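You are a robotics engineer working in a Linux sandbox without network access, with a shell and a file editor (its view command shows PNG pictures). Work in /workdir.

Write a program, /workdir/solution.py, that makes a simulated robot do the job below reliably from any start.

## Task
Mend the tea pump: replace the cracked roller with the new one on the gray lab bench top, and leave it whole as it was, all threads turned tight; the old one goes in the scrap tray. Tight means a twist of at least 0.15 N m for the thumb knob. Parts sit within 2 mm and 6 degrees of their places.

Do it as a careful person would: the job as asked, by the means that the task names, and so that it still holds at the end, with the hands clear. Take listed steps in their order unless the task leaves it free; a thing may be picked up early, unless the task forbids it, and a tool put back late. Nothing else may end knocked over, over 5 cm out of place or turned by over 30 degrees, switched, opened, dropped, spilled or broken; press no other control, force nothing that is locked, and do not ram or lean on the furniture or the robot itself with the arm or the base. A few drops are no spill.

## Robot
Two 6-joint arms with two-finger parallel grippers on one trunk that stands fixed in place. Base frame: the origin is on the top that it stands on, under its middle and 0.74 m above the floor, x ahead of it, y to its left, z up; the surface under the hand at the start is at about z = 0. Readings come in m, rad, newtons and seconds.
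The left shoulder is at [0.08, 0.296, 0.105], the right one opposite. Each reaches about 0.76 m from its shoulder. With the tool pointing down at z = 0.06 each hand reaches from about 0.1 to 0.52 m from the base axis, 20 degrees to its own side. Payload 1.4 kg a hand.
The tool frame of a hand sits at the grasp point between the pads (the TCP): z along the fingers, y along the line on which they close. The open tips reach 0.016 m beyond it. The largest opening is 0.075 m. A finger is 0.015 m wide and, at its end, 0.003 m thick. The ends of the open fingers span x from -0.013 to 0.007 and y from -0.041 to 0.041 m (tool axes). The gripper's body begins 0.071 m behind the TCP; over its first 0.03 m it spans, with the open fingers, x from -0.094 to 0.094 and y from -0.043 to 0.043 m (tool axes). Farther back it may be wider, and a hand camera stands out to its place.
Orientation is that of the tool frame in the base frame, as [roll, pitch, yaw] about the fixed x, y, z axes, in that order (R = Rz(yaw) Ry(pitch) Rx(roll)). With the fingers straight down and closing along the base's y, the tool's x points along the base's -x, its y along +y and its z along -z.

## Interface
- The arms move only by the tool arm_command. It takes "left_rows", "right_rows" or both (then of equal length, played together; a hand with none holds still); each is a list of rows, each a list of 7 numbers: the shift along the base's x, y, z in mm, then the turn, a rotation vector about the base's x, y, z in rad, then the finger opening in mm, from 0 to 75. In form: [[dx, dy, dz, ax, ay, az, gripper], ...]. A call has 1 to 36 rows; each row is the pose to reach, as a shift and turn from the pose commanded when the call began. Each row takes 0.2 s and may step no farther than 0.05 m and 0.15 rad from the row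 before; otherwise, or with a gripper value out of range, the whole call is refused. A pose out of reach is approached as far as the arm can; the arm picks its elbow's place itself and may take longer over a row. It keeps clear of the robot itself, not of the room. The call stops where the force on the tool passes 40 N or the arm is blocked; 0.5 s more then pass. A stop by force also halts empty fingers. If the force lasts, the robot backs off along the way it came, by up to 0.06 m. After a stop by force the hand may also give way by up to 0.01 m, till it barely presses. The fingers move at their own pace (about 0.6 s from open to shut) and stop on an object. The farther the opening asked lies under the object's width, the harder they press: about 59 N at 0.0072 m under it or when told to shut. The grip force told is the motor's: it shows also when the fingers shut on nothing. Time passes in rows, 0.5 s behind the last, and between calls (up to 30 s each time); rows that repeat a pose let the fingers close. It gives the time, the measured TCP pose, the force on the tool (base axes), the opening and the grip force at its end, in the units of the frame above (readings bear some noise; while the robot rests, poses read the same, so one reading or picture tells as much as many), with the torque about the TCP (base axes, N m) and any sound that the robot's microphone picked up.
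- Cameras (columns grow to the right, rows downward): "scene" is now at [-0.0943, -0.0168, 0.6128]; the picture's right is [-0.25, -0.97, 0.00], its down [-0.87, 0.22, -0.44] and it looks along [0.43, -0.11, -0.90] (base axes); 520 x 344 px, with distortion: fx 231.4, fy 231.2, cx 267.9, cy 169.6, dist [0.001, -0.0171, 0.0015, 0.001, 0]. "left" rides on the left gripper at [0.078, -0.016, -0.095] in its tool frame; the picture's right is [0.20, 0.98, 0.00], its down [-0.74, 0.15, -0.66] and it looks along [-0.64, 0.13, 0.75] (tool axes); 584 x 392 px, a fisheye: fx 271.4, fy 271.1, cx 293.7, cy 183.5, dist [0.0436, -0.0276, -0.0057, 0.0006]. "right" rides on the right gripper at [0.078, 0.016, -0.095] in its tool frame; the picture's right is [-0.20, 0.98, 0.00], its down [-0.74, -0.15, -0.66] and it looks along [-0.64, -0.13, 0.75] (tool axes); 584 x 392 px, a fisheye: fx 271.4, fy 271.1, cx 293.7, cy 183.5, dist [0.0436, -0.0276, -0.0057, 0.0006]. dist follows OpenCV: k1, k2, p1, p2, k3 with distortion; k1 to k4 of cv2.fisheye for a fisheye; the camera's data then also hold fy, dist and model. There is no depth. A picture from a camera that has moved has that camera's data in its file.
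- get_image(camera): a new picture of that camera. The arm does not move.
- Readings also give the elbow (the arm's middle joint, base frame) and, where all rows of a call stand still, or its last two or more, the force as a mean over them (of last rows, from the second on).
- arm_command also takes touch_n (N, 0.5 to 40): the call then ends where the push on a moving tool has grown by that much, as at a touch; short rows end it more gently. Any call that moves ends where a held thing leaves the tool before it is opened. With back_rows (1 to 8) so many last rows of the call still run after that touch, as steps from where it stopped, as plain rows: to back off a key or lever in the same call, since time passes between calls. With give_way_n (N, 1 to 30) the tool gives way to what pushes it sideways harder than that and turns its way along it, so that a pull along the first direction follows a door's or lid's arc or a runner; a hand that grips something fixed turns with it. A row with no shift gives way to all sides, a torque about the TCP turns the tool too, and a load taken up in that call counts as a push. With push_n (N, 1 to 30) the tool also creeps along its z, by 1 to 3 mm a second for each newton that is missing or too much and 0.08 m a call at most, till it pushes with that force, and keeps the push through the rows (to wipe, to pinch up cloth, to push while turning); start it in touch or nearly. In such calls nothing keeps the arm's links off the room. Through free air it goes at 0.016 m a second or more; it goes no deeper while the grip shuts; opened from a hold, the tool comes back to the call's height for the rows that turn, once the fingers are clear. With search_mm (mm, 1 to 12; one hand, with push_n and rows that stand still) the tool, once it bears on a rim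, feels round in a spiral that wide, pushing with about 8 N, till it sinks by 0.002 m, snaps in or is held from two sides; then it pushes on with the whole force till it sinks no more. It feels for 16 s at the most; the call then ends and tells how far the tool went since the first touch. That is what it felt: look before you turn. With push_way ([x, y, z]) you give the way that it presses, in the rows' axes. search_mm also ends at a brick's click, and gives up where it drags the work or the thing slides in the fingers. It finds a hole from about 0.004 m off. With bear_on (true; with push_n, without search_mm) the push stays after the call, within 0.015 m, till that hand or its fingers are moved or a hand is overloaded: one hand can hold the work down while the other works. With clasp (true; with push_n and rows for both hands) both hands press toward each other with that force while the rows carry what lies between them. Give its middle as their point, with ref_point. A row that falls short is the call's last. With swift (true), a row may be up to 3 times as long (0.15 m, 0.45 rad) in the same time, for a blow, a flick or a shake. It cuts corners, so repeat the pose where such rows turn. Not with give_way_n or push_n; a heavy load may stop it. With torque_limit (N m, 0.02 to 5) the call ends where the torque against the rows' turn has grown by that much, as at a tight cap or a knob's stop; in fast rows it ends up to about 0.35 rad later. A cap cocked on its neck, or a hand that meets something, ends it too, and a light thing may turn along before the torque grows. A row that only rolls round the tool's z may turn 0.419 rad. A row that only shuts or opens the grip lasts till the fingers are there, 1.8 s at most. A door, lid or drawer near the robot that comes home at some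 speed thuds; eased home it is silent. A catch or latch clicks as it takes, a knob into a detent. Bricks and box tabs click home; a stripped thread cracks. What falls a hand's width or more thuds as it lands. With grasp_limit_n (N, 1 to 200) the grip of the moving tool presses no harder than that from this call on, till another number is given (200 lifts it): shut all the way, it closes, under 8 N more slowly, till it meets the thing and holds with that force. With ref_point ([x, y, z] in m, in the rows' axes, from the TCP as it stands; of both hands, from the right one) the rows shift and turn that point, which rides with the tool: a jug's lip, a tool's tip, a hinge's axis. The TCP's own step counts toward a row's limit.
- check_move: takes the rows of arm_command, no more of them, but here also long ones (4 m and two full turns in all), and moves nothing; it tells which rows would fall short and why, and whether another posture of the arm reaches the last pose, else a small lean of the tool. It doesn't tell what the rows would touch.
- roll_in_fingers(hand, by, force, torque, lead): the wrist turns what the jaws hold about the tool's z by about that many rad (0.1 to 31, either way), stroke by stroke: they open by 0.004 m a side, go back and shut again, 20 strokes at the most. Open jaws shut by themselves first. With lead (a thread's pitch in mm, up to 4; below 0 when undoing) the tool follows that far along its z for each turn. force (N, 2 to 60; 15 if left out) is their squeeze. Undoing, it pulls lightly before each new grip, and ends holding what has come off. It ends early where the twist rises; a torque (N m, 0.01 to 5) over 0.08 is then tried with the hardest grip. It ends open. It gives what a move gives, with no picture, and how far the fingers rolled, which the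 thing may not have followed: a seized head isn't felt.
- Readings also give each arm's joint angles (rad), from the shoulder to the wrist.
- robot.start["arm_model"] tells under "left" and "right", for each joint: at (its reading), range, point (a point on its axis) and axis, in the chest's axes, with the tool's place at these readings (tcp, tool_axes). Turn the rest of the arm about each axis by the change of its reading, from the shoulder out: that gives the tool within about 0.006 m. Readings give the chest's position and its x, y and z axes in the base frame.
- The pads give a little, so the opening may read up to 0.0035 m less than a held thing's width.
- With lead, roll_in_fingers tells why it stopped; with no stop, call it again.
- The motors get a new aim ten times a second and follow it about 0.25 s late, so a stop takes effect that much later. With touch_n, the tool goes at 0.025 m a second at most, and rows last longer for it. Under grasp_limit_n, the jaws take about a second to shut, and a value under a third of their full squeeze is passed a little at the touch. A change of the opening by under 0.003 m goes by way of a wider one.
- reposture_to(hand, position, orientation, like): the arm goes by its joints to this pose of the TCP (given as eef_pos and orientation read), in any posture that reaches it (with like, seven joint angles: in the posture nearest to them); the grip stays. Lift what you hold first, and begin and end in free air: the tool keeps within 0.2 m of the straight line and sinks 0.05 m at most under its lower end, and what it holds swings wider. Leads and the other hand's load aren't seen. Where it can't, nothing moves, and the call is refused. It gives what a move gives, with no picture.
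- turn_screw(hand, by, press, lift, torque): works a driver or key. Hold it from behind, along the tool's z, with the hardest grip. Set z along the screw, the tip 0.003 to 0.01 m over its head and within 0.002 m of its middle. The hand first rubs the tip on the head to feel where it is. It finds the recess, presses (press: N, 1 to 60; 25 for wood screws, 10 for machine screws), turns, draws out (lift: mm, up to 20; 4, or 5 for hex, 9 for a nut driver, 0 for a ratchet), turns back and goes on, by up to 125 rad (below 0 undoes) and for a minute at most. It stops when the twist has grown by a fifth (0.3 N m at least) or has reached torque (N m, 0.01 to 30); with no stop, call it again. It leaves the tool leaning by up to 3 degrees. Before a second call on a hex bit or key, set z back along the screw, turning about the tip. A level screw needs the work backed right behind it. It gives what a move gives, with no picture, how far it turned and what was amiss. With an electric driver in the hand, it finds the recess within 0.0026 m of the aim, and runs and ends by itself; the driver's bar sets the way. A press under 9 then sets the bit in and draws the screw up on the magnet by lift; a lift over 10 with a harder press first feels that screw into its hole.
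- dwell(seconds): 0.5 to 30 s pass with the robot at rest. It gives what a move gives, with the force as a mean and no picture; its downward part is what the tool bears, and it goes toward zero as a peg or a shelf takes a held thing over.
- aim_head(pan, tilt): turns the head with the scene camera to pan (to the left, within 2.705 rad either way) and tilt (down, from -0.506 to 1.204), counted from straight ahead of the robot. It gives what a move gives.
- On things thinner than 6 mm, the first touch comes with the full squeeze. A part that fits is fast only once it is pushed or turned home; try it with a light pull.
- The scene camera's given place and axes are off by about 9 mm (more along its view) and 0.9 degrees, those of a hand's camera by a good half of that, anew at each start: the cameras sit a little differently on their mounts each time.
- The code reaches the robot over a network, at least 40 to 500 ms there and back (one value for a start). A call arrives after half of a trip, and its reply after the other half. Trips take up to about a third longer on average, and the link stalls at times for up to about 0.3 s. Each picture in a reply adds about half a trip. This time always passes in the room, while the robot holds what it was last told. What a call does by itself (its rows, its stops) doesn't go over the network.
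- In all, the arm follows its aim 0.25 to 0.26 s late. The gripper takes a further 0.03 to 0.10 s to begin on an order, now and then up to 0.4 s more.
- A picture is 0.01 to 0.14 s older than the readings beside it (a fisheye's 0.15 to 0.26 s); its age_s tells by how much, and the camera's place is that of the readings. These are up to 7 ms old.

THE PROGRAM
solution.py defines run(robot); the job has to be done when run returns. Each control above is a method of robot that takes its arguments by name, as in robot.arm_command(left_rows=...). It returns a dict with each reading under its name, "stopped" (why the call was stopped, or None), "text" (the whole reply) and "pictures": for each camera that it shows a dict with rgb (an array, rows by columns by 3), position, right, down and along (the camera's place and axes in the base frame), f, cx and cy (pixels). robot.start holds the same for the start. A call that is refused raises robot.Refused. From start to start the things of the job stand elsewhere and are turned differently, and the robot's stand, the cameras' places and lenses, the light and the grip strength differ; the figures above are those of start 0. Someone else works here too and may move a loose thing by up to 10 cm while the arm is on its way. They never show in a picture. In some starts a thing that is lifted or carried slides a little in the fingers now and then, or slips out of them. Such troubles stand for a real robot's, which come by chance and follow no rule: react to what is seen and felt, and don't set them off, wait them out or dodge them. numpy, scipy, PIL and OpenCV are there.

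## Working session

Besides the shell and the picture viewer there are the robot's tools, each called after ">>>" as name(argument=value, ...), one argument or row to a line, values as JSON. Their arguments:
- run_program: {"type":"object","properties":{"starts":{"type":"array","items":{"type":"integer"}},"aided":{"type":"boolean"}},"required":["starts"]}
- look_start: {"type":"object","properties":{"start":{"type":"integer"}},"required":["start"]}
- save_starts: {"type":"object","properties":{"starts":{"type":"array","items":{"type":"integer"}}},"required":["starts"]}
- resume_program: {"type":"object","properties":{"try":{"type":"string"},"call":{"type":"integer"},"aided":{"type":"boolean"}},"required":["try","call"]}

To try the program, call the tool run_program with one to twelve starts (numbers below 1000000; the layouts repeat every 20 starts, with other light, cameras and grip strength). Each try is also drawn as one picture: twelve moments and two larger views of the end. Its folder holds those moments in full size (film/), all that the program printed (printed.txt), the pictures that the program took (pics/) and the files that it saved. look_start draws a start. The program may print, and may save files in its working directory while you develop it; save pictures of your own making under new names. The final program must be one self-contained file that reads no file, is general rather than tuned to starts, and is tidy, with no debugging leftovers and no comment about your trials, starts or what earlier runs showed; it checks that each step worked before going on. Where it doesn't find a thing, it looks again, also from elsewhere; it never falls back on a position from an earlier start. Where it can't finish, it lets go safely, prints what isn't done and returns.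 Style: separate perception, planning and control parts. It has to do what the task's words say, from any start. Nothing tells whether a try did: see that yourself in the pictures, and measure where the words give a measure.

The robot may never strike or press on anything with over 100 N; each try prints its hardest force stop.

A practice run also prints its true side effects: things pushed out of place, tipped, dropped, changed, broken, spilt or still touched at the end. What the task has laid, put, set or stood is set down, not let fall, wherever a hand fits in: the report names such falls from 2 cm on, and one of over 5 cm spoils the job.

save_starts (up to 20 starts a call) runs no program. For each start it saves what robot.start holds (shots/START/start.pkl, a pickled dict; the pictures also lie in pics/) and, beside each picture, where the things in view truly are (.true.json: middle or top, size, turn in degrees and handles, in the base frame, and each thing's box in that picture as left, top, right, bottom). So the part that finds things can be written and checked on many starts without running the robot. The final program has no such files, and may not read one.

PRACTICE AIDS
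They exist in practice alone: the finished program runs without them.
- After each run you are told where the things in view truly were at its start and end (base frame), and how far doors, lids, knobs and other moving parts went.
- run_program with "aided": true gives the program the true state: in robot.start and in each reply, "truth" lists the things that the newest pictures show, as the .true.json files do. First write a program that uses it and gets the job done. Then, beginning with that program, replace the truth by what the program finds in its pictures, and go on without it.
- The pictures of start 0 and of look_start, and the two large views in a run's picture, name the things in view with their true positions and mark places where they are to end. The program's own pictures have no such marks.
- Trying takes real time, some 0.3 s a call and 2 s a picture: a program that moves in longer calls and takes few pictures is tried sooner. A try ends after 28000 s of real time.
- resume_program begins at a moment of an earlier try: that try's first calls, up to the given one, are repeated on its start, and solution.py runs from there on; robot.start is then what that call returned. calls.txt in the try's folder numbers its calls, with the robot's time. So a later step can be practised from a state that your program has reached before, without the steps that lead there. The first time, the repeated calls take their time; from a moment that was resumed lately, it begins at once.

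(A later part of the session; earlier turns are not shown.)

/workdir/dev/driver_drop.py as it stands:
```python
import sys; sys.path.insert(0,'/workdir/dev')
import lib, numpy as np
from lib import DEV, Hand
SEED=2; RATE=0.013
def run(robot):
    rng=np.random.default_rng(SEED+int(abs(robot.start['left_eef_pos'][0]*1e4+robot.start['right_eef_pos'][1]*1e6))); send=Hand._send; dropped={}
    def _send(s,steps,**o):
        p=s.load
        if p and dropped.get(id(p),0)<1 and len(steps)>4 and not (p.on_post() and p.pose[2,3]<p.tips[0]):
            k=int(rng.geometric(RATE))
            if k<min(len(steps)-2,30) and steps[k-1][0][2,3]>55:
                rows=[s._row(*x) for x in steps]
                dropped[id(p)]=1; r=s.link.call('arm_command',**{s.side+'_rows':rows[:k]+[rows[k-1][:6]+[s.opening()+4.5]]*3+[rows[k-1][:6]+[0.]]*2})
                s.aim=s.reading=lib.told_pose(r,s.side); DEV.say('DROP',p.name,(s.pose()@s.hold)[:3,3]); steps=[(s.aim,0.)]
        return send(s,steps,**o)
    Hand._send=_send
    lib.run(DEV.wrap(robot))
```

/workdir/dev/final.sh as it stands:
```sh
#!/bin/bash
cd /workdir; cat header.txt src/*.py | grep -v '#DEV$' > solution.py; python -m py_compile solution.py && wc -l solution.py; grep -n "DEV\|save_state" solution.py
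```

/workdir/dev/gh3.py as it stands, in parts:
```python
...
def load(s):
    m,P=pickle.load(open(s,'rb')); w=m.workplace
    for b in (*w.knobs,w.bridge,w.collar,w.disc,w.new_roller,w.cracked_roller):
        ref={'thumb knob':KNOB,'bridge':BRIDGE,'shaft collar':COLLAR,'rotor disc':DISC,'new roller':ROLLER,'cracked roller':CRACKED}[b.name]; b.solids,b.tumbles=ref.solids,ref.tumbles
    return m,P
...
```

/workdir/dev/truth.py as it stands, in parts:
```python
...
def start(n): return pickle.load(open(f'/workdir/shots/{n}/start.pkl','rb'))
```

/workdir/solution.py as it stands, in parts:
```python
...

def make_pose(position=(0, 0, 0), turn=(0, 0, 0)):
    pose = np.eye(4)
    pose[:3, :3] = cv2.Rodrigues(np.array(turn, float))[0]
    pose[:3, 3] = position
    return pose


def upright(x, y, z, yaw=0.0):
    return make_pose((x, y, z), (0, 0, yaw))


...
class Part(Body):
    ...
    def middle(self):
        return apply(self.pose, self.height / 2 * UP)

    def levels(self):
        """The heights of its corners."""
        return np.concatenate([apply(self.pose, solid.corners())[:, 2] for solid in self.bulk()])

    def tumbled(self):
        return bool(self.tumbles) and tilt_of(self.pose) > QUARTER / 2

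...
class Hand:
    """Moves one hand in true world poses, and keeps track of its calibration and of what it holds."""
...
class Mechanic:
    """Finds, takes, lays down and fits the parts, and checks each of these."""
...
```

```bash
cd /workdir && python - <<'E'
import json
d=json.load(open('runs/034_start213/pics/000_scene.json')); print(d['position'], d['f'])
s=open('dev/driver_drop.py').read().replace('SEED=2; RATE=0.013','SEED=3; RATE=0.013')
s=s.replace("    Hand._send=_send\n",f'''    if abs(robot.start['pictures']['scene']['f']-{d['f']})>1e-6: Hand._send=_send
    locate=lib.Mechanic.locate; hidden=set()
    def _locate(m,p):
        locate(m,p)
        if p.tumbled() and p.levels().min()<2 and id(p) not in hidden and p.name!='cracked roller':
            hidden.add(id(p)); p.pose=lib.upright(*p.middle()[:2],0); p.adrift=False; DEV.say('DROP hidden',p.name)
    lib.Mechanic.locate=_locate
''').replace("if p and dropped","if p and p.tumbles and dropped")
open('dev/driver_knock.py','w').write(s); open('solution.py','w').write(s)
E
```

```text
[-0.1034, -0.0215, 0.6072] 245.9
```

>>> run_program(
  starts=[213,160,161,162,164,166,168,170,172,175,177,179],
  aided=true,
)

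```text
start 213: the program ran to its end; ended at 901 s after 360 calls; force stops 0; side effects: none; picture: runs/035_start213/film.png
truly, at the start (base frame, m): roller middle [0.159, 0.051, 0.012], turned -124.0 degrees; rotor disc middle [0.285, 0.075, 0.093], turned -90.0 degrees; bearing bridge middle [0.285, 0.075, 0.112], turned -90.0 degrees; thumb knob middle [0.285, 0.131, 0.123], turned -90.0 degrees; thumb knob middle [0.285, 0.019, 0.123], turned -90.0 degrees; cracked roller middle [0.266, 0.075, 0.077], turned -90.0 degrees; scrap tray top [0.289, -0.097, 0.004], turned -62.0 degrees; sample cup middle [0.435, -0.308, 0.049], turned -90.0 degrees; sample cup middle [0.435, -0.233, 0.049], turned -90.0 degrees; sample cup middle [0.435, -0.383, 0.049], turned -90.0 degrees; cup lid middle [0.33, -0.227, 0.007], turned -90.0 degrees; sample cup middle [0.435, -0.458, 0.049], turned -90.0 degrees; cup lid middle [0.243, -0.227, 0.007], turned -90.0 degrees; tasting board middle [0.285, -0.445, 0.016], turned -90.0 degrees; scrap tray middle [0.289, -0.097, 0.013], turned -62.0 degrees; leaflet middle [0.557, 0.084, 0.133], turned -88.0 degrees
truly, at the end (base frame, m): roller middle [0.266, 0.075, 0.077], turned -48.0 degrees; roller middle [0.294, 0.059, 0.077], turned -90.0 degrees; roller middle [0.294, 0.092, 0.077], turned -90.0 degrees; rotor disc middle [0.285, 0.075, 0.093], turned -91.0 degrees; bearing bridge middle [0.285, 0.075, 0.112], turned -90.0 degrees; thumb knob middle [0.285, 0.131, 0.123], turned -60.0 degrees; thumb knob middle [0.285, 0.019, 0.123], turned -53.0 degrees; cracked roller middle [0.288, -0.098, 0.016], turned -45.0 degrees; scrap tray top [0.289, -0.097, 0.004], turned -62.0 degrees; cup lid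 middle [0.243, -0.227, 0.007], turned -90.0 degrees; cup lid middle [0.33, -0.227, 0.007], turned -90.0 degrees; sample cup middle [0.435, -0.308, 0.049], turned -90.0 degrees; sample cup middle [0.435, -0.233, 0.049], turned -90.0 degrees; tasting board middle [0.285, -0.445, 0.016], turned -90.0 degrees; sample cup middle [0.435, -0.383, 0.049], turned -90.0 degrees; scrap tray middle [0.289, -0.097, 0.013], turned -62.0 degrees
The pump is mended.

start 160: the program ran to its end; ended at 3278 s after 584 calls; force stops 0; side effects: pump nut1 on the floor; picture: runs/035_start160/film.png
truly, at the start (base frame, m): roller middle [0.278, 0.053, 0.012], turned 44.0 degrees; rotor disc middle [0.285, -0.075, 0.093], turned -90.0 degrees; bearing bridge middle [0.285, -0.075, 0.112], turned -90.0 degrees; thumb knob middle [0.285, -0.019, 0.123], turned -90.0 degrees; thumb knob middle [0.285, -0.131, 0.123], turned -90.0 degrees; scrap tray top [0.22, -0.221, 0.004], turned -118.0 degrees; sample cup middle [0.435, -0.383, 0.049], turned -90.0 degrees; cup lid middle [0.33, -0.377, 0.007], turned -90.0 degrees; sample cup middle [0.435, -0.458, 0.049], turned -90.0 degrees; leaflet middle [0.478, 0.043, 0.133], turned -91.0 degrees; cup lid middle [0.243, -0.377, 0.007], turned -90.0 degrees; scrap tray middle [0.22, -0.221, 0.013], turned -118.0 degrees; sample cup middle [0.435, -0.533, 0.049], turned -90.0 degrees; sample cup middle [0.435, -0.608, 0.049], turned -90.0 degrees; tasting board middle [0.285, -0.595, 0.016], turned -90.0 degrees; leaflet middle [0.629, -0.595, 0.133], turned -90.0 degrees
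truly, at the end (base frame, m): roller middle [0.266, -0.075, 0.077], turned -91.0 degrees; roller middle [0.294, -0.091, 0.077], turned -90.0 degrees; rotor disc middle [0.285, -0.075, 0.093], turned -89.0 degrees; bearing bridge middle [0.285, -0.075, 0.112], turned -90.0 degrees; shaft collar middle [0.285, -0.075, 0.102], turned 90.0 degrees; thumb knob middle [0.172, -0.091, 0.007], turned -15.0 degrees; cracked roller middle [0.222, -0.223, 0.016], turned -75.0 degrees; scrap tray top [0.22, -0.221, 0.004], turned -118.0 degrees; cup lid middle [0.243, -0.377, 0.007], turned -90.0 degrees; scrap tray middle [0.22, -0.221, 0.013], turned -118.0 degrees; cup lid middle [0.33, -0.377, 0.007], turned -90.0 degrees; sample cup middle [0.435, -0.383, 0.049], turned -90.0 degrees; sample cup middle [0.435, -0.458, 0.049], turned -90.0 degrees; sample cup middle [0.435, -0.533, 0.049], turned -90.0 degrees; tasting board middle [0.285, -0.595, 0.016], turned -90.0 degrees; leaflet middle [0.478, 0.043, 0.133], turned -91.0 degrees
Setback: the thumb knob left the fingers.
Setback: the thumb knob is not in sight.
Setback: the thumb knob is not in sight.
Setback: the bridge left the fingers.
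Setback: the thumb knob is not where it was.
Setback: the thumb knob is not in sight.
Setback: the thumb knob is not in sight.
Setback: the thumb knob is not in sight.
Setback: the thumb knob is not in sight.
Not done: fitting the thumb knob; fitting the thumb knob.

start 161: the program ran to its end; ended at 1145 s after 435 calls; force stops 0; side effects: none; picture: runs/035_start161/film.png
truly, at the start (base frame, m): roller middle [0.107, 0.081, 0.012], turned -138.0 degrees; roller middle [0.294, -0.141, 0.077], turned -90.0 degrees; rotor disc middle [0.285, -0.125, 0.093], turned -90.0 degrees; bearing bridge middle [0.285, -0.125, 0.112], turned -90.0 degrees; thumb knob middle [0.285, -0.069, 0.123], turned -90.0 degrees; thumb knob middle [0.285, -0.181, 0.123], turned -90.0 degrees; cracked roller middle [0.266, -0.125, 0.077], turned -90.0 degrees; scrap tray top [0.319, 0.044, 0.004], turned -108.0 degrees; sample cup middle [0.435, -0.433, 0.049], turned -90.0 degrees; cup lid middle [0.33, -0.427, 0.007], turned -90.0 degrees; sample cup middle [0.435, -0.508, 0.049], turned -90.0 degrees; cup lid middle [0.243, -0.427, 0.007], turned -90.0 degrees; scrap tray middle [0.319, 0.044, 0.013], turned -108.0 degrees; sample cup middle [0.435, -0.583, 0.049], turned -90.0 degrees; leaflet middle [0.567, -0.038, 0.133], turned -95.0 degrees; sample cup middle [0.435, -0.658, 0.049], turned -90.0 degrees
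truly, at the end (base frame, m): roller middle [0.266, -0.125, 0.077], turned 27.0 degrees; roller middle [0.294, -0.142, 0.077], turned -90.0 degrees; roller middle [0.294, -0.109, 0.077], turned -90.0 degrees; rotor disc middle [0.285, -0.125, 0.093], turned -90.0 degrees; bearing bridge middle [0.285, -0.126, 0.112], turned -90.0 degrees; shaft collar middle [0.285, -0.125, 0.102], turned -75.0 degrees; thumb knob middle [0.285, -0.069, 0.123], turned -107.0 degrees; thumb knob middle [0.285, -0.181, 0.123], turned -70.0 degrees; cracked roller middle [0.32, 0.042, 0.016], turned 75.0 degrees; scrap tray top [0.319, 0.044, 0.004], turned -108.0 degrees; cup lid middle [0.243, -0.427, 0.007], turned -90.0 degrees; cup lid middle [0.33, -0.427, 0.007], turned -90.0 degrees; sample cup middle [0.435, -0.433, 0.049], turned -90.0 degrees; sample cup middle [0.435, -0.508, 0.049], turned -90.0 degrees; scrap tray middle [0.319, 0.044, 0.013], turned -108.0 degrees; sample cup middle [0.435, -0.583, 0.049], turned -90.0 degrees
Setback: the left hand was stopped: stopped in row 8 (left hand): the arm was blocked; the commanded pose is now the measured one.
Setback: the cracked roller left the fingers.
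Setback: the bridge left the fingers.
Setback: the bridge left the fingers.
Setback: the bridge left the fingers.
The pump is mended.

start 162: the program ran to its end; ended at 1206 s after 426 calls; force stops 0; side effects: none; picture: runs/035_start162/film.png
truly, at the start (base frame, m): roller middle [0.297, -0.102, 0.012], turned 107.0 degrees; rotor disc middle [0.185, -0.125, 0.093], turned -90.0 degrees; bearing bridge middle [0.185, -0.125, 0.112], turned -90.0 degrees; thumb knob middle [0.185, -0.069, 0.123], turned -90.0 degrees; thumb knob middle [0.185, -0.181, 0.123], turned -90.0 degrees; cracked roller middle [0.166, -0.125, 0.077], turned -90.0 degrees; scrap tray top [0.231, -0.276, 0.004], turned -81.0 degrees; sample cup middle [0.335, -0.433, 0.049], turned -90.0 degrees; scrap tray middle [0.231, -0.276, 0.013], turned -81.0 degrees; sample cup middle [0.335, -0.508, 0.049], turned -90.0 degrees; cup lid middle [0.23, -0.427, 0.007], turned -90.0 degrees; leaflet middle [0.465, -0.007, 0.133], turned -79.0 degrees; sample cup middle [0.335, -0.583, 0.049], turned -90.0 degrees; cup lid middle [0.143, -0.427, 0.007], turned -90.0 degrees; leaflet middle [0.529, -0.645, 0.133], turned -90.0 degrees; sample cup middle [0.335, -0.658, 0.049], turned -90.0 degrees
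truly, at the end (base frame, m): roller middle [0.166, -0.125, 0.077], turned -89.0 degrees; roller middle [0.195, -0.109, 0.077], turned -90.0 degrees; rotor disc middle [0.185, -0.125, 0.093], turned -90.0 degrees; bearing bridge middle [0.185, -0.125, 0.112], turned -90.0 degrees; thumb knob middle [0.185, -0.069, 0.123], turned -50.0 degrees; thumb knob middle [0.185, -0.181, 0.123], turned -24.0 degrees; cracked roller middle [0.231, -0.276, 0.016], turned -164.0 degrees; scrap tray top [0.231, -0.276, 0.004], turned -81.0 degrees; scrap tray middle [0.231, -0.276, 0.013], turned -81.0 degrees; sample cup middle [0.335, -0.433, 0.049], turned -90.0 degrees; cup lid middle [0.23, -0.427, 0.007], turned -90.0 degrees; cup lid middle [0.143, -0.427, 0.007], turned -90.0 degrees; sample cup middle [0.335, -0.508, 0.049], turned -90.0 degrees; sample cup middle [0.335, -0.583, 0.049], turned -90.0 degrees; leaflet middle [0.465, -0.007, 0.133], turned -79.0 degrees; tasting board middle [0.185, -0.645, 0.016], turned -90.0 degrees
Setback: the new roller left the fingers.
The pump is mended.

start 164: the program ran to its end; ended at 1730 s after 370 calls; force stops 5, the hardest at 53 N; side effects: none; picture: runs/035_start164/film.png
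truly, at the start (base frame, m): roller middle [0.225, 0.212, 0.012], turned -163.0 degrees; rotor disc middle [0.235, 0.075, 0.093], turned -90.0 degrees; bearing bridge middle [0.235, 0.075, 0.112], turned -90.0 degrees; thumb knob middle [0.235, 0.131, 0.123], turned -90.0 degrees; thumb knob middle [0.235, 0.019, 0.123], turned -90.0 degrees; cracked roller middle [0.216, 0.075, 0.077], turned -90.0 degrees; scrap tray top [0.266, -0.075, 0.004], turned -89.0 degrees; sample cup middle [0.385, -0.308, 0.049], turned -90.0 degrees; sample cup middle [0.385, -0.233, 0.049], turned -90.0 degrees; sample cup middle [0.385, -0.383, 0.049], turned -90.0 degrees; cup lid middle [0.28, -0.227, 0.007], turned -90.0 degrees; sample cup middle [0.385, -0.458, 0.049], turned -90.0 degrees; leaflet middle [0.579, -0.445, 0.133], turned -90.0 degrees; cup lid middle [0.193, -0.227, 0.007], turned -90.0 degrees; tasting board middle [0.235, -0.445, 0.016], turned -90.0 degrees; reusable straw middle [0.395, -0.558, 0.055], turned -90.0 degrees
truly, at the end (base frame, m): 
Setback: the shaft collar left the fingers.
Setback: the cracked roller left the fingers.
Setback: the cracked roller left the fingers.
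Setback: the cracked roller left the fingers.
Setback: the left hand was stopped: stopped in row 3 (left hand): the force on the tool passed its limit at 40 N (the readings are from after the stop); the commanded pose is now the measured one.
Setback: the left hand was stopped: stopped in row 15 (left hand): the force on the tool passed its limit at 44 N (the readings are from after the stop); the commanded pose is now the measured one.
Setback: the cracked roller left the fingers.
Setback: the new roller left the fingers.
Setback: the left hand was stopped: stopped in row 17 (left hand): the arm was blocked; the commanded pose is now the measured one.
Setback: the new roller is not where it was.
Setback: the left hand was stopped: stopped in row 15 (left hand): the arm was blocked; the commanded pose is now the measured one.
Setback: the left hand was stopped: stopped in row 19 (left hand): the arm was blocked; the commanded pose is now the measured one.
Not done: scrapping the cracked roller; fitting the new roller; fitting the rotor disc; fitting the shaft collar; fitting the bridge; fitting the thumb knob; fitting the thumb knob.

start 166: the program ran to its end; ended at 1523 s after 527 calls; force stops 0; side effects: none; picture: runs/035_start166/film.png
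truly, at the start (base frame, m): roller middle [0.29, 0.186, 0.012], turned -116.0 degrees; rotor disc middle [0.285, 0.025, 0.093], turned -90.0 degrees; bearing bridge middle [0.285, 0.025, 0.112], turned -90.0 degrees; thumb knob middle [0.285, 0.081, 0.123], turned -90.0 degrees; thumb knob middle [0.285, -0.031, 0.123], turned -90.0 degrees; cracked roller middle [0.266, 0.025, 0.077], turned -90.0 degrees; scrap tray top [0.306, -0.166, 0.004], turned -114.0 degrees; sample cup middle [0.435, -0.283, 0.049], turned -90.0 degrees; sample cup middle [0.435, -0.358, 0.049], turned -90.0 degrees; cup lid middle [0.33, -0.277, 0.007], turned -90.0 degrees; sample cup middle [0.435, -0.433, 0.049], turned -90.0 degrees; cup lid middle [0.243, -0.277, 0.007], turned -90.0 degrees; scrap tray middle [0.306, -0.166, 0.013], turned -114.0 degrees; sample cup middle [0.435, -0.508, 0.049], turned -90.0 degrees; tasting board middle [0.285, -0.495, 0.016], turned -90.0 degrees; leaflet middle [0.532, 0.066, 0.133], turned -88.0 degrees
truly, at the end (base frame, m): roller middle [0.266, 0.025, 0.077], turned 138.0 degrees; roller middle [0.295, 0.008, 0.077], turned -90.0 degrees; roller middle [0.294, 0.042, 0.077], turned -90.0 degrees; rotor disc middle [0.285, 0.025, 0.093], turned -90.0 degrees; bearing bridge middle [0.284, 0.024, 0.112], turned -90.0 degrees; thumb knob middle [0.285, 0.081, 0.123], turned 16.0 degrees; thumb knob middle [0.285, -0.031, 0.123], turned -46.0 degrees; cracked roller middle [0.307, -0.166, 0.016], turned -75.0 degrees; scrap tray top [0.306, -0.166, 0.004], turned -114.0 degrees; cup lid middle [0.243, -0.277, 0.007], turned -90.0 degrees; cup lid middle [0.33, -0.277, 0.007], turned -90.0 degrees; sample cup middle [0.435, -0.283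, 0.049], turned -90.0 degrees; scrap tray middle [0.306, -0.166, 0.013], turned -114.0 degrees; sample cup middle [0.435, -0.358, 0.049], turned -90.0 degrees; sample cup middle [0.435, -0.433, 0.049], turned -90.0 degrees; tasting board middle [0.285, -0.495, 0.016], turned -90.0 degrees
Setback: the new roller left the fingers.
Setback: the new roller is not where it was.
Setback: the new roller left the fingers.
Setback: the thumb knob left the fingers.
The pump is mended.

start 168: the program ran to its end; ended at 1113 s after 407 calls; force stops 0; side effects: none; picture: runs/035_start168/film.png
truly, at the start (base frame, m): roller middle [0.402, 0.085, 0.012], turned 115.0 degrees; rotor disc middle [0.285, -0.025, 0.093], turned -90.0 degrees; bearing bridge middle [0.285, -0.025, 0.112], turned -90.0 degrees; thumb knob middle [0.285, 0.031, 0.123], turned -90.0 degrees; thumb knob middle [0.285, -0.081, 0.123], turned -90.0 degrees; scrap tray top [0.253, -0.182, 0.004], turned -76.0 degrees; sample cup middle [0.435, -0.333, 0.049], turned -90.0 degrees; cup lid middle [0.33, -0.327, 0.007], turned -90.0 degrees; sample cup middle [0.435, -0.408, 0.049], turned -90.0 degrees; cup lid middle [0.243, -0.327, 0.007], turned -90.0 degrees; sample cup middle [0.435, -0.483, 0.049], turned -90.0 degrees; scrap tray middle [0.253, -0.182, 0.013], turned -76.0 degrees; sample cup middle [0.435, -0.558, 0.049], turned -90.0 degrees; tasting board middle [0.285, -0.545, 0.016], turned -90.0 degrees; leaflet middle [0.581, -0.056, 0.133], turned -85.0 degrees; leaflet middle [0.629, -0.545, 0.133], turned -90.0 degrees
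truly, at the end (base frame, m): roller middle [0.266, -0.025, 0.077], turned 114.0 degrees; roller middle [0.294, -0.041, 0.077], turned -90.0 degrees; roller middle [0.294, -0.008, 0.077], turned -90.0 degrees; rotor disc middle [0.285, -0.025, 0.093], turned -89.0 degrees; bearing bridge middle [0.285, -0.025, 0.112], turned -90.0 degrees; shaft collar middle [0.285, -0.025, 0.102], turned -95.0 degrees; thumb knob middle [0.285, 0.031, 0.123], turned -17.0 degrees; thumb knob middle [0.285, -0.081, 0.123], turned -52.0 degrees; cracked roller middle [0.253, -0.182, 0.016], turned 167.0 degrees; scrap tray top [0.253, -0.182, 0.004], turned -76.0 degrees; cup lid middle [0.243, -0.327, 0.007], turned -90.0 degrees; cup lid middle [0.33, -0.327, 0.007], turned -90.0 degrees; scrap tray middle [0.253, -0.182, 0.013], turned -76.0 degrees; sample cup middle [0.435, -0.333, 0.049], turned -90.0 degrees; sample cup middle [0.435, -0.408, 0.049], turned -90.0 degrees; sample cup middle [0.435, -0.483, 0.049], turned -90.0 degrees
Setback: the shaft collar left the fingers.
The pump is mended.

start 170: the program ran to its end; ended at 1050 s after 385 calls; force stops 0; side effects: none; picture: runs/035_start170/film.png
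truly, at the start (base frame, m): roller middle [0.179, -0.016, 0.012], turned 156.0 degrees; rotor disc middle [0.285, 0.075, 0.093], turned -90.0 degrees; bearing bridge middle [0.285, 0.075, 0.112], turned -90.0 degrees; thumb knob middle [0.285, 0.131, 0.123], turned -90.0 degrees; thumb knob middle [0.285, 0.019, 0.123], turned -90.0 degrees; cracked roller middle [0.266, 0.075, 0.077], turned -90.0 degrees; scrap tray top [0.255, -0.103, 0.004], turned -92.0 degrees; sample cup middle [0.435, -0.308, 0.049], turned -90.0 degrees; sample cup middle [0.435, -0.233, 0.049], turned -90.0 degrees; sample cup middle [0.435, -0.383, 0.049], turned -90.0 degrees; cup lid middle [0.33, -0.227, 0.007], turned -90.0 degrees; sample cup middle [0.435, -0.458, 0.049], turned -90.0 degrees; leaflet middle [0.558, 0.185, 0.133], turned -82.0 degrees; cup lid middle [0.243, -0.227, 0.007], turned -90.0 degrees; tasting board middle [0.285, -0.445, 0.016], turned -90.0 degrees; scrap tray middle [0.255, -0.103, 0.013], turned -92.0 degrees
truly, at the end (base frame, m): roller middle [0.266, 0.075, 0.077], turned -100.0 degrees; roller middle [0.295, 0.058, 0.077], turned -90.0 degrees; rotor disc middle [0.285, 0.074, 0.093], turned -90.0 degrees; bearing bridge middle [0.285, 0.075, 0.112], turned -90.0 degrees; thumb knob middle [0.285, 0.131, 0.123], turned 1.0 degrees; thumb knob middle [0.285, 0.019, 0.123], turned -22.0 degrees; cracked roller middle [0.256, -0.103, 0.016], turned -45.0 degrees; scrap tray top [0.255, -0.103, 0.004], turned -92.0 degrees; cup lid middle [0.243, -0.227, 0.007], turned -90.0 degrees; cup lid middle [0.33, -0.227, 0.007], turned -90.0 degrees; tasting board middle [0.285, -0.445, 0.016], turned -90.0 degrees; sample cup middle [0.435, -0.308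, 0.049], turned -90.0 degrees; sample cup middle [0.435, -0.233, 0.049], turned -90.0 degrees; sample cup middle [0.435, -0.383, 0.049], turned -90.0 degrees; scrap tray middle [0.255, -0.103, 0.013], turned -92.0 degrees; sample cup middle [0.435, -0.458, 0.049], turned -90.0 degrees
Setback: the thumb knob left the fingers.
The pump is mended.

start 172: the program ran to its end; ended at 2730 s after 518 calls; force stops 2, the hardest at 40 N; side effects: pump worn was dropped, not set down; picture: runs/035_start172/film.png
truly, at the start (base frame, m): roller middle [0.066, -0.065, 0.012], turned -85.0 degrees; rotor disc middle [0.185, -0.075, 0.093], turned -90.0 degrees; bearing bridge middle [0.185, -0.075, 0.112], turned -90.0 degrees; thumb knob middle [0.185, -0.019, 0.123], turned -90.0 degrees; thumb knob middle [0.185, -0.131, 0.123], turned -90.0 degrees; cracked roller middle [0.166, -0.075, 0.077], turned -90.0 degrees; scrap tray top [0.168, -0.233, 0.004], turned -89.0 degrees; sample cup middle [0.335, -0.383, 0.049], turned -90.0 degrees; sample cup middle [0.335, -0.458, 0.049], turned -90.0 degrees; cup lid middle [0.23, -0.377, 0.007], turned -90.0 degrees; leaflet middle [0.457, 0.074, 0.133], turned -103.0 degrees; sample cup middle [0.335, -0.533, 0.049], turned -90.0 degrees; scrap tray middle [0.168, -0.233, 0.013], turned -89.0 degrees; leaflet middle [0.529, -0.595, 0.133], turned -90.0 degrees; sample cup middle [0.335, -0.608, 0.049], turned -90.0 degrees; tasting board middle [0.185, -0.595, 0.016], turned -90.0 degrees
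truly, at the end (base frame, m): roller middle [0.166, -0.075, 0.077], turned -160.0 degrees; roller middle [0.195, -0.092, 0.077], turned -89.0 degrees; roller middle [0.195, -0.059, 0.077], turned -90.0 degrees; rotor disc middle [0.185, -0.075, 0.093], turned -90.0 degrees; bearing bridge middle [0.184, -0.074, 0.112], turned -90.0 degrees; shaft collar middle [0.185, -0.075, 0.102], turned -74.0 degrees; thumb knob middle [0.217, 0.068, 0.007], turned -40.0 degrees; thumb knob middle [0.217, -0.176, 0.007], turned 165.0 degrees; cracked roller middle [0.143, -0.245, 0.013], turned -134.0 degrees; scrap tray top [0.169, -0.234, 0.004], turned -89.0 degrees; sample cup middle [0.335, -0.383, 0.049], turned -90.0 degrees; cup lid middle [0.23, -0.377, 0.007], turned -90.0 degrees; scrap tray middle [0.169, -0.234, 0.013], turned -89.0 degrees; cup lid middle [0.143, -0.377, 0.007], turned -90.0 degrees; sample cup middle [0.335, -0.458, 0.049], turned -90.0 degrees; sample cup middle [0.335, -0.533, 0.049], turned -90.0 degrees
Setback: the thumb knob left the fingers.
Setback: the cracked roller left the fingers.
Setback: the right hand was stopped: stopped in row 5 (right hand): the force on the tool passed its limit at 40 N (the readings are from after the stop); the commanded pose is now the measured one.
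Setback: no hand gets at the cracked roller.
Setback: the right hand was stopped: stopped in row 3 (right hand): the force on the tool passed its limit at 40 N (the readings are from after the stop); the commanded pose is now the measured one.
Setback: no hand gets at the cracked roller.
Setback: the thumb knob is not where it was.
Setback: no hand gets at the thumb knob.
Setback: the thumb knob is not where it was.
Setback: the thumb knob is not where it was.
Setback: the thumb knob is not where it was.
Not done: scrapping the cracked roller; fitting the thumb knob; fitting the thumb knob.

start 175: the program ran to its end; ended at 953 s after 356 calls; force stops 0; side effects: none; picture: runs/035_start175/film.png
truly, at the start (base frame, m): roller middle [0.176, -0.001, 0.012], turned 44.0 degrees; roller middle [0.294, 0.091, 0.077], turned -90.0 degrees; rotor disc middle [0.285, 0.075, 0.093], turned -90.0 degrees; bearing bridge middle [0.285, 0.075, 0.112], turned -90.0 degrees; thumb knob middle [0.285, 0.131, 0.123], turned -90.0 degrees; thumb knob middle [0.285, 0.019, 0.123], turned -90.0 degrees; cracked roller middle [0.266, 0.075, 0.077], turned -90.0 degrees; scrap tray top [0.297, -0.104, 0.004], turned 62.0 degrees; sample cup middle [0.435, -0.308, 0.049], turned -90.0 degrees; sample cup middle [0.435, -0.233, 0.049], turned -90.0 degrees; sample cup middle [0.435, -0.383, 0.049], turned -90.0 degrees; cup lid middle [0.33, -0.227, 0.007], turned -90.0 degrees; sample cup middle [0.435, -0.458, 0.049], turned -90.0 degrees; cup lid middle [0.243, -0.227, 0.007], turned -90.0 degrees; tasting board middle [0.285, -0.445, 0.016], turned -90.0 degrees; scrap tray middle [0.297, -0.104, 0.013], turned 62.0 degrees
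truly, at the end (base frame, m): roller middle [0.266, 0.075, 0.077], turned 118.0 degrees; roller middle [0.294, 0.059, 0.077], turned -90.0 degrees; roller middle [0.294, 0.092, 0.077], turned -90.0 degrees; rotor disc middle [0.285, 0.075, 0.093], turned -90.0 degrees; bearing bridge middle [0.285, 0.074, 0.112], turned -90.0 degrees; thumb knob middle [0.285, 0.131, 0.123], turned -77.0 degrees; thumb knob middle [0.285, 0.019, 0.123], turned -24.0 degrees; cracked roller middle [0.297, -0.103, 0.016], turned -45.0 degrees; scrap tray top [0.297, -0.104, 0.004], turned 62.0 degrees; cup lid middle [0.243, -0.227, 0.007], turned -90.0 degrees; cup lid middle [0.33, -0.227, 0.007], turned -90.0 degrees; tasting board middle [0.285, -0.445, 0.016], turned -90.0 degrees; sample cup middle [0.435, -0.308, 0.049], turned -90.0 degrees; sample cup middle [0.435, -0.233, 0.049], turned -90.0 degrees; sample cup middle [0.435, -0.383, 0.049], turned -90.0 degrees; scrap tray middle [0.297, -0.104, 0.013], turned 62.0 degrees
The pump is mended.

start 177: the program ran to its end; ended at 781 s after 313 calls; force stops 0; side effects: none; picture: runs/035_start177/film.png
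truly, at the start (base frame, m): roller middle [0.137, 0.209, 0.012], turned -82.0 degrees; rotor disc middle [0.285, 0.075, 0.093], turned -90.0 degrees; bearing bridge middle [0.285, 0.075, 0.112], turned -90.0 degrees; thumb knob middle [0.285, 0.131, 0.123], turned -90.0 degrees; thumb knob middle [0.285, 0.019, 0.123], turned -90.0 degrees; cracked roller middle [0.266, 0.075, 0.077], turned -90.0 degrees; scrap tray top [0.205, -0.083, 0.004], turned -113.0 degrees; sample cup middle [0.435, -0.308, 0.049], turned -90.0 degrees; sample cup middle [0.435, -0.233, 0.049], turned -90.0 degrees; sample cup middle [0.435, -0.383, 0.049], turned -90.0 degrees; cup lid middle [0.33, -0.227, 0.007], turned -90.0 degrees; sample cup middle [0.435, -0.458, 0.049], turned -90.0 degrees; cup lid middle [0.243, -0.227, 0.007], turned -90.0 degrees; tasting board middle [0.285, -0.445, 0.016], turned -90.0 degrees; leaflet middle [0.629, -0.445, 0.133], turned -90.0 degrees; reusable straw middle [0.445, -0.558, 0.055], turned -90.0 degrees
truly, at the end (base frame, m): roller middle [0.074, 0.147, 0.009], turned -87.0 degrees; roller middle [0.294, 0.059, 0.077], turned -90.0 degrees; roller middle [0.294, 0.091, 0.077], turned -90.0 degrees; rotor disc middle [0.236, 0.218, 0.004], turned -30.0 degrees; bearing bridge middle [0.316, 0.298, 0.004], turned 0.0 degrees; shaft collar middle [0.173, 0.044, 0.005], turned -120.0 degrees; thumb knob middle [0.173, 0.107, 0.007], turned -142.0 degrees; thumb knob middle [0.3, 0.235, 0.007], turned -83.0 degrees; cracked roller middle [0.205, -0.082, 0.016], turned 90.0 degrees; scrap tray top [0.205, -0.083, 0.004], turned -113.0 degrees; scrap tray middle [0.205, -0.083, 0.013], turned -113.0 degrees; cup lid middle [0.243,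 -0.227, 0.007], turned -90.0 degrees; cup lid middle [0.33, -0.227, 0.007], turned -90.0 degrees; idler gear middle [-0.227, 0.325, 0.01], turned 0.0 degrees; leaflet middle [0.611, 0.053, 0.133], turned -87.0 degrees
Setback: the new roller left the fingers.
Setback: the new roller is not where it was.
Setback: the right hand was stopped: out of reach.
Setback: the right hand was stopped: out of reach.
Setback: the right hand was stopped: out of reach.
Setback: the right hand was stopped: out of reach.
Setback: the right hand was stopped: out of reach.
Setback: the right hand was stopped: out of reach.
Setback: the right hand was stopped: out of reach.
Setback: the right hand was stopped: out of reach.
Not done: fitting the new roller; fitting the rotor disc; fitting the shaft collar; fitting the bridge; fitting the thumb knob; fitting the thumb knob; getting the hands clear.

start 179: the program ran to its end; ended at 1596 s after 573 calls; force stops 0; side effects: none; picture: runs/035_start179/film.png
truly, at the start (base frame, m): roller middle [0.156, 0.099, 0.012], turned -159.0 degrees; rotor disc middle [0.285, 0.075, 0.093], turned -90.0 degrees; bearing bridge middle [0.285, 0.075, 0.112], turned -90.0 degrees; thumb knob middle [0.285, 0.131, 0.123], turned -90.0 degrees; thumb knob middle [0.285, 0.019, 0.123], turned -90.0 degrees; cracked roller middle [0.266, 0.075, 0.077], turned -90.0 degrees; scrap tray top [0.224, -0.09, 0.004], turned 59.0 degrees; sample cup middle [0.435, -0.308, 0.049], turned -90.0 degrees; sample cup middle [0.435, -0.233, 0.049], turned -90.0 degrees; sample cup middle [0.435, -0.383, 0.049], turned -90.0 degrees; cup lid middle [0.33, -0.227, 0.007], turned -90.0 degrees; sample cup middle [0.435, -0.458, 0.049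], turned -90.0 degrees; cup lid middle [0.243, -0.227, 0.007], turned -90.0 degrees; tasting board middle [0.285, -0.445, 0.016], turned -90.0 degrees; leaflet middle [0.629, -0.445, 0.133], turned -90.0 degrees; reusable straw middle [0.445, -0.558, 0.055], turned -90.0 degrees
truly, at the end (base frame, m): roller middle [0.266, 0.075, 0.077], turned -39.0 degrees; roller middle [0.294, 0.092, 0.077], turned -90.0 degrees; rotor disc middle [0.285, 0.075, 0.093], turned -90.0 degrees; bearing bridge middle [0.285, 0.074, 0.112], turned -91.0 degrees; thumb knob middle [0.285, 0.131, 0.123], turned -102.0 degrees; thumb knob middle [0.285, 0.019, 0.123], turned -93.0 degrees; cracked roller middle [0.225, -0.09, 0.016], turned 89.0 degrees; scrap tray top [0.224, -0.09, 0.004], turned 59.0 degrees; cup lid middle [0.243, -0.227, 0.007], turned -90.0 degrees; cup lid middle [0.33, -0.227, 0.007], turned -90.0 degrees; tasting board middle [0.285, -0.445, 0.016], turned -90.0 degrees; sample cup middle [0.435, -0.308, 0.049], turned -90.0 degrees; sample cup middle [0.435, -0.383, 0.049], turned -90.0 degrees; sample cup middle [0.435, -0.233, 0.049], turned -90.0 degrees; sample cup middle [0.435, -0.458, 0.049], turned -90.0 degrees; scrap tray middle [0.224, -0.09, 0.013], turned 59.0 degrees
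Setback: the shaft collar left the fingers.
Setback: the new roller left the fingers.
Setback: the new roller is not where it was.
Setback: the thumb knob left the fingers.
Setback: the thumb knob does not catch on its thread.
The pump is mended.
```

```bash
cd /workdir; cp banked_034.py solution.py; cat dev/lg.py; grep -n "MISHAP\|DROP" runs/035_start161/log.txt | cut -c1-200; echo; grep -n "MISHAP\|DROP" runs/035_start164/log.txt | cut -c1-140; echo;  grep -n "MISHAP\|DROP" runs/035_start177/log.txt | cut -c1-140; echo; grep -n "MISHAP\|DROP" runs/035_start172/log.txt | cut -c1-140
```

```text
"""Compact log excerpt: lg.py run from to"""
import sys,re
a,b=int(sys.argv[2]),int(sys.argv[3]); out=[]; best=None
for l in open(f'/workdir/runs/{sys.argv[1]}/log.txt'):
    c=int(l[1:l.index(']')]); l=re.sub(r' +',' ',re.sub(r'(-?\d\d+)\.\d*',r'\1',l.strip()))
    if not a<=c<=b or ' lag ' in l: continue
    if '] refine' in l:
        k=re.search(r' (\d+) (\d+) ',l); s=int(k[1])-1.5*(int(k[2])-int(k[1]))
        if best is None or s>best[0]: best=(s,l)
        continue
    if best: print(best[1][:150]); best=None
    print(re.sub(r'innov \[.*?\] ','',l)[:150])
31:[28] MISHAP the left hand was stopped: stopped in row 8 (left hand): the arm was blocked; the commanded pose is now the measured one
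289:[160] DROP cracked roller [ 34.29 168.66  45.8 ]
291:[161] MISHAP the cracked roller left the fingers
748:[258] MISHAP the bridge left the fingers
839:[276] MISHAP the bridge left the fingers
942:[288] MISHAP the bridge left the fingers

137:[124] DROP shaft collar [-89.35   4.07 142.65]
138:[125] MISHAP the shaft collar left the fingers
236:[184] DROP cracked roller [-15.52 -10.86 143.85]
237:[185] MISHAP the cracked roller left the fingers
1514:[215] MISHAP the cracked roller left the fingers
3823:[270] MISHAP the cracked roller left the fingers
5378:[302] MISHAP the left hand was stopped: stopped in row 3 (left hand): the force on the tool passed its limit at 40 N (the readings are 
5380:[303] MISHAP the left hand was stopped: stopped in row 15 (left hand): the force on the tool passed its limit at 44 N (the readings are
5382:[304] MISHAP the cracked roller left the fingers
5419:[321] DROP new roller [-17.69 110.74 143.74]
5421:[322] MISHAP the new roller left the fingers
5580:[349] MISHAP the left hand was stopped: stopped in row 17 (left hand): the arm was blocked; the commanded pose is now the measured one
5635:[353] DROP hidden new roller
5641:[355] MISHAP the new roller is not where it was
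5713:[362] MISHAP the left hand was stopped: stopped in row 15 (left hand): the arm was blocked; the commanded pose is now the measured one
5771:[367] MISHAP the left hand was stopped: stopped in row 19 (left hand): the arm was blocked; the commanded pose is now the measured one

49:[49] DROP thumb knob [  0.02  55.56 129.98]
225:[188] DROP new roller [-67.23  50.05 142.55]
226:[189] MISHAP the new roller left the fingers
547:[201] DROP hidden new roller
554:[205] MISHAP the new roller is not where it was
593:[228] MISHAP the right hand was stopped: out of reach
659:[261] MISHAP the right hand was stopped: out of reach
718:[298] MISHAP the right hand was stopped: out of reach
727:[301] MISHAP the right hand was stopped: out of reach
730:[304] MISHAP the right hand was stopped: out of reach
733:[307] MISHAP the right hand was stopped: out of reach
736:[310] MISHAP the right hand was stopped: out of reach
739:[313] MISHAP the right hand was stopped: out of reach

90:[85] DROP thumb knob [ 24.9  -98.41 140.71]
91:[86] MISHAP the thumb knob left the fingers
107:[90] DROP hidden thumb knob
204:[173] DROP cracked roller [-23.98 -87.75 143.54]
205:[174] MISHAP the cracked roller left the fingers
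2327:[225] MISHAP the right hand was stopped: stopped in row 5 (right hand): the force on the tool passed its limit at 40 N (the readings ar
4269:[267] MISHAP no hand gets at the cracked roller
6408:[317] MISHAP the right hand was stopped: stopped in row 3 (right hand): the force on the tool passed its limit at 40 N (the readings ar
8410:[359] MISHAP no hand gets at the cracked roller
8642:[484] MISHAP the thumb knob is not where it was
8652:[488] MISHAP no hand gets at the thumb knob
8681:[497] MISHAP the thumb knob is not where it was
8711:[506] MISHAP the thumb knob is not where it was
8746:[515] MISHAP the thumb knob is not where it was
```

```bash
cd /workdir && python dev/lg.py 035_start161 18 36; echo; python dev/lg.py 035_start161 250 296 | grep -v "hold\|look" | head -60
```

```text
[18] look right 215 217 at [ -0.24 -0.07 175]
[20] look right 196 205 at [ -1.1 -1.37 163]
[25] look left 242 249 at [ 17 174 171]
[25] refine scrap tray 109 128 0.0 [ 34 168 13] 71 0.04 TRUE [ 34 169 13] -108 0
[27] look left 163 181 at [-188 261 167]
[27] refine new roller 73 85 1.0 [-177 206 11] 0.01 0.02 TRUE [-178 206 12] -138 0
[27] ===== finding the pump, the scrap tray and the new roller [] 61 cpu 8.7
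[27] plan thumb knob ('right', 45, 8, (0, 0)) 3.62
[28] TEXT arm_command the left forearm leant on something, up to 11 N | stops so far: 1 | stopped in row 8 (left hand): the arm was blocked; the comma
[28] MISHAP the left hand was stopped: stopped in row 8 (left hand): the arm was blocked; the commanded pose is now the measured one
[29] TEXT arm_command stops so far: 1
[30] TEXT arm_command stops so far: 1
[30] plan thumb knob ('left', 300, 24, (0, 0)) 7.58
[31] TEXT arm_command stops so far: 1
[32] look left 230 245 at [ -2.34 60 154]
[33] TEXT arm_command stops so far: 1
[34] look left 233 247 at [ -2.48 60 153]
[34] settled [-0.1 0.89 1.32]
[35] TEXT arm_command stops so far: 1
[36] TEXT arm_command stops so far: 1

[250] refine shaft collar 49 56 0.2 [ 0.21 -0.18 102] 15 0.12 TRUE [ 0. 0. 102] -75 0
[250] ===== fitting the shaft collar [] 651 cpu 5.6
[250] plan bridge ('right', 90, 8, (0, 0)) 1.86
[250] plan bridge ('right', 90, 8, (0, 0)) 1.86
[251] TEXT arm_command stops so far: 1
[252] refine bridge 113 126 0.67 [ 16 -175 3.13] -90 0.02 TRUE [ 16 -175 4.] -180 0
[253] TEXT arm_command stops so far: 1
[254] refine bridge 108 140 0.39 [ 17 -175 3.05] -90 0.02 TRUE [ 16 -175 4.] -180 0
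[254] settled [-0.25 0.1 2.27]
[255] TEXT arm_command stops so far: 1
[256] refine bridge 112 140 0.5 [ 17 -175 3.01] -90 0.01 TRUE [ 16 -175 4.] -180 0
[256] settled [0.69 0.21 0.82]
[257] TEXT arm_command stops so far: 1
[257] took bridge 31 [0.78 0. 0.46]
[258] TEXT arm_command stops so far: 1 | stopped in row 11 (right hand): the held thing left the tool; the commanded pose is now the measured one
[258] MISHAP the bridge left the fingers
[259] TEXT arm_command stops so far: 1
[260] TEXT arm_command stops so far: 1
[261] TEXT arm_command stops so far: 1
[262] refine bridge 102 114 0.61 [ 14 -178 0.07] 92 3.22 TRUE [ 14 -178 4.] -178 0
[262] plan bridge ('right', 90, 8, (0, 0)) 9.02
[263] TEXT arm_command stops so far: 1
[264] refine bridge 112 130 0.61 [ 15 -178 2.92] -87 0.03 TRUE [ 14 -178 4.] -178 0
[265] TEXT arm_command stops so far: 1
[266] refine bridge 108 140 0.53 [ 15 -178 2.41] -87 0.26 TRUE [ 14 -178 4.] -178 0
[266] settled [-0.36 -0.08 2.66]
[267] TEXT arm_command stops so far: 1
[268] refine bridge 113 140 0.56 [ 15 -178 2.92] -87 0.55 TRUE [ 14 -178 4.] -178 0
[269] TEXT arm_command stops so far: 1
[270] TEXT arm_command stops so far: 1
[271] TEXT arm_command stops so far: 1
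[272] TEXT arm_command stops so far: 1
[272] settled [1.43 0.39 0.34]
[273] TEXT arm_command stops so far: 1
[273] took bridge 31 [ 1.27 -0. 0.14]
[274] TEXT arm_command stops so far: 1
[275] wider 0.73 0.67 [ 0.16 1.18 -0.82 -0.34 0.02 -0.08]
[275] release [ -15 -160 0.2 0.13 -0.13 -90 ] 4.17
[276] TEXT arm_command heard: thud | stops so far: 1 | stopped in row 11 (right hand): the held thing left the tool; the commanded pose is now the mea
[276] MISHAP the bridge left the fingers
[277] TEXT arm_command stops so far: 1
[278] TEXT arm_command stops so far: 1
[279] TEXT arm_command stops so far: 1
[280] refine bridge 125 140 0.58 [ 8.78 -118 3.8 ] 95 1.23 TRUE [ 8. -118 4.] -175 180
[280] plan bridge ('right', 90, 16, (0, 0)) 10
[281] TEXT arm_command stops so far: 1
[282] refine bridge 105 116 0.67 [ 8.55 -118 2.43] -84 1.05 TRUE [ 8. -118 4.] -175 180
[283] TEXT arm_command stops so far: 1
[284] refine bridge 117 140 0.72 [ 8.23 -118 3.22] -85 0.04 TRUE [ 8. -118 4.] -175 180
[284] settled [-0.84 1.03 1.25]
[285] TEXT arm_command stops so far: 1
[286] refine bridge 104 140 0.67 [ 8.2 -119 2.93] -85 2.06 TRUE [ 8. -118 4.] -175 180
[286] settled [0.52 0.48 0.73]
[287] TEXT arm_command stops so far: 1
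[287] took bridge 31 [1.04 0. 0.22]
[288] TEXT arm_command stops so far: 1 | stopped in row 12 (right hand): the held thing left the tool; the commanded pose is now the measured one
[288] MISHAP the bridge left the fingers
[289] TEXT arm_command stops so far: 1
[290] TEXT arm_command stops so far: 1
[291] TEXT arm_command stops so far: 1
```

View /workdir/runs/035_start161/film.png

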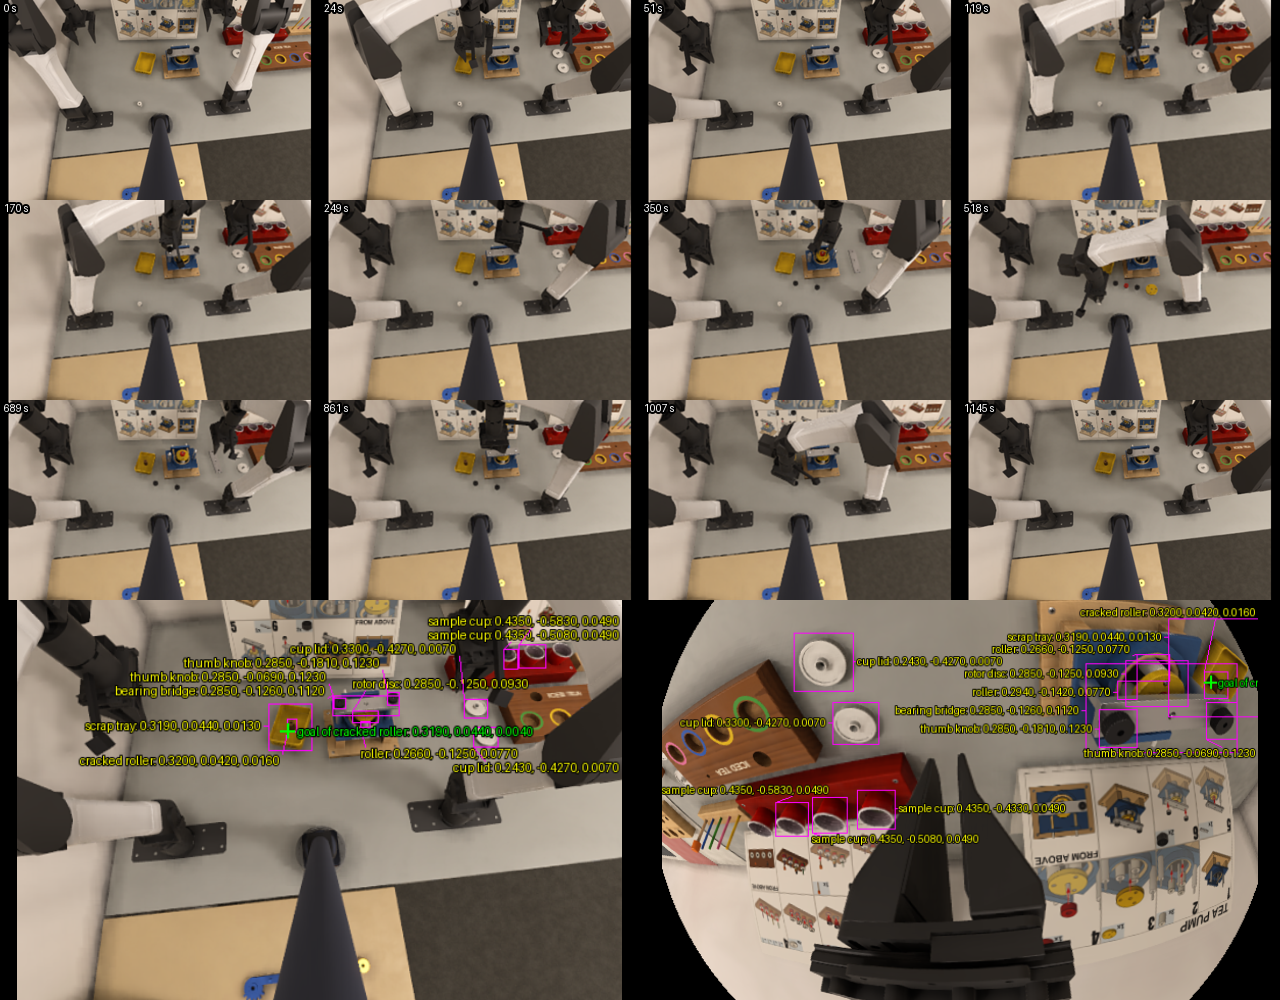

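```bash
cd /workdir && grep -c "leant\|struck\|rammed" runs/*/log.txt | grep -v ":0"; grep -h "leant" runs/03*/log.txt | cut -c1-110 | head -20; cd dev; cat > el.py <<'E'
import pickle,sys,glob,numpy as np
np.set_printoptions(suppress=True,precision=3,linewidth=170)
def moves(run):
    f=open(f'../runs/{run}/raw/moves.pkl','rb')
    while True:
        try: yield pickle.load(f)
        except EOFError: return
if __name__=='__main__':
    for run in sys.argv[1:]:
        M=list(moves(run))
        for i,(c,n,k,r) in enumerate(M):
            if 'leant' in r['text']:
                s='left' if 'the left' in r['text'].split('leant')[0][-30:] else 'right'
                for c,n,k,r in M[i-1:i+1]:
                    if f'{s}_elbow' in r: print(run,c,s,np.array(r[f'{s}_eef_pos']),np.array(r[f'{s}_elbow']),np.array(r[f'{s}_joint angles']))
E
python el.py 035_start161 033_start142 035_start164 2>&1 | head -30
```

```text
runs/012_start12/log.txt:1
runs/033_start142/log.txt:5
runs/035_start161/log.txt:1
runs/035_start164/log.txt:3
[107]    TEXT arm_command the right forearm leant on something, up to 7 N
[109]    TEXT arm_command the right forearm leant on something, up to 13 N
[110]    TEXT arm_command the right forearm leant on something, up to 12 N
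[118]    TEXT arm_command the right forearm leant on something, up to 5 N
[119]    TEXT arm_command the right forearm leant on something, up to 4 N
[28]    TEXT arm_command the left forearm leant on something, up to 11 N | stops so far: 1 | stopped in row 8 
[349]    TEXT arm_command the left forearm leant on something, up to 42 N | stops so far: 6, the hardest at 53
[362]    TEXT arm_command the left forearm leant on something, up to 43 N | stops so far: 7, the hardest at 53
[367]    TEXT arm_command the left forearm leant on something, up to 39 N | stops so far: 8, the hardest at 53
035_start161 26 left [0.095 0.132 0.17 ] [0.049 0.353 0.358] [ 1.372 -0.286  0.     1.878  1.45   1.576 -0.016]
035_start161 28 left [0.128 0.178 0.176] [0.009 0.394 0.337] [ 1.068 -0.501  0.     1.976  1.452  1.58   0.021]
033_start142 105 right [ 0.363 -0.295  0.07 ] [ 0.227 -0.353  0.318] [-0.309  0.63   0.     1.487  1.503  1.122  0.667]
033_start142 107 right [ 0.366 -0.294  0.034] [ 0.238 -0.356  0.31 ] [-0.302  0.682  0.     1.55   1.381  1.122  0.663]
033_start142 107 right [ 0.366 -0.294  0.034] [ 0.238 -0.356  0.31 ] [-0.302  0.682  0.     1.55   1.381  1.122  0.663]
033_start142 109 right [ 0.365 -0.294  0.032] [ 0.238 -0.355  0.31 ] [-0.302  0.682  0.     1.555  1.37   1.122  0.661]
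033_start142 109 right [ 0.365 -0.294  0.032] [ 0.238 -0.355  0.31 ] [-0.302  0.682  0.     1.555  1.37   1.122  0.661]
033_start142 110 right [ 0.368 -0.293  0.162] [ 0.149 -0.331  0.358] [-0.339  0.286  0.     1.518  1.475  1.059  0.782]
033_start142 116 right [ 0.16  -0.464  0.037] [ 0.155 -0.366  0.351] [-0.611  0.372  0.     2.042  1.265  1.93  -0.468]
033_start142 118 right [ 0.159 -0.464  0.034] [ 0.156 -0.366  0.351] [-0.604  0.375  0.     2.058  1.248  1.946 -0.457]
033_start142 118 right [ 0.159 -0.464  0.034] [ 0.156 -0.366  0.351] [-0.604  0.375  0.     2.058  1.248  1.946 -0.457]
033_start142 119 right [ 0.161 -0.464  0.16 ] [ 0.048 -0.293  0.367] [-0.538 -0.127  0.     1.929  1.48   1.995 -0.534]
035_start164 347 left [0.253 0.43  0.048] [0.079 0.317 0.369] [-0.723  0.021  0.     2.117  1.026  1.595  0.881]
035_start164 349 left [0.254 0.431 0.11 ] [0.12  0.384 0.355] [-0.953  0.321  0.     1.74   1.525  1.206  0.595]
035_start164 360 left [0.256 0.424 0.17 ] [0.061 0.3   0.368] [-0.691 -0.073  0.     1.712  1.456  1.588  0.81 ]
035_start164 362 left [0.253 0.43  0.106] [0.121 0.386 0.355] [-0.953  0.33   0.     1.749  1.522  1.211  0.602]
035_start164 365 left [0.254 0.411 0.169] [0.067 0.304 0.369] [-0.52  -0.047  0.     1.688  1.454  1.585  0.04 ]
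035_start164 367 left [0.255 0.434 0.109] [0.118 0.383 0.356] [-0.956  0.312  0.     1.744  1.511  1.206  0.6  ]
```

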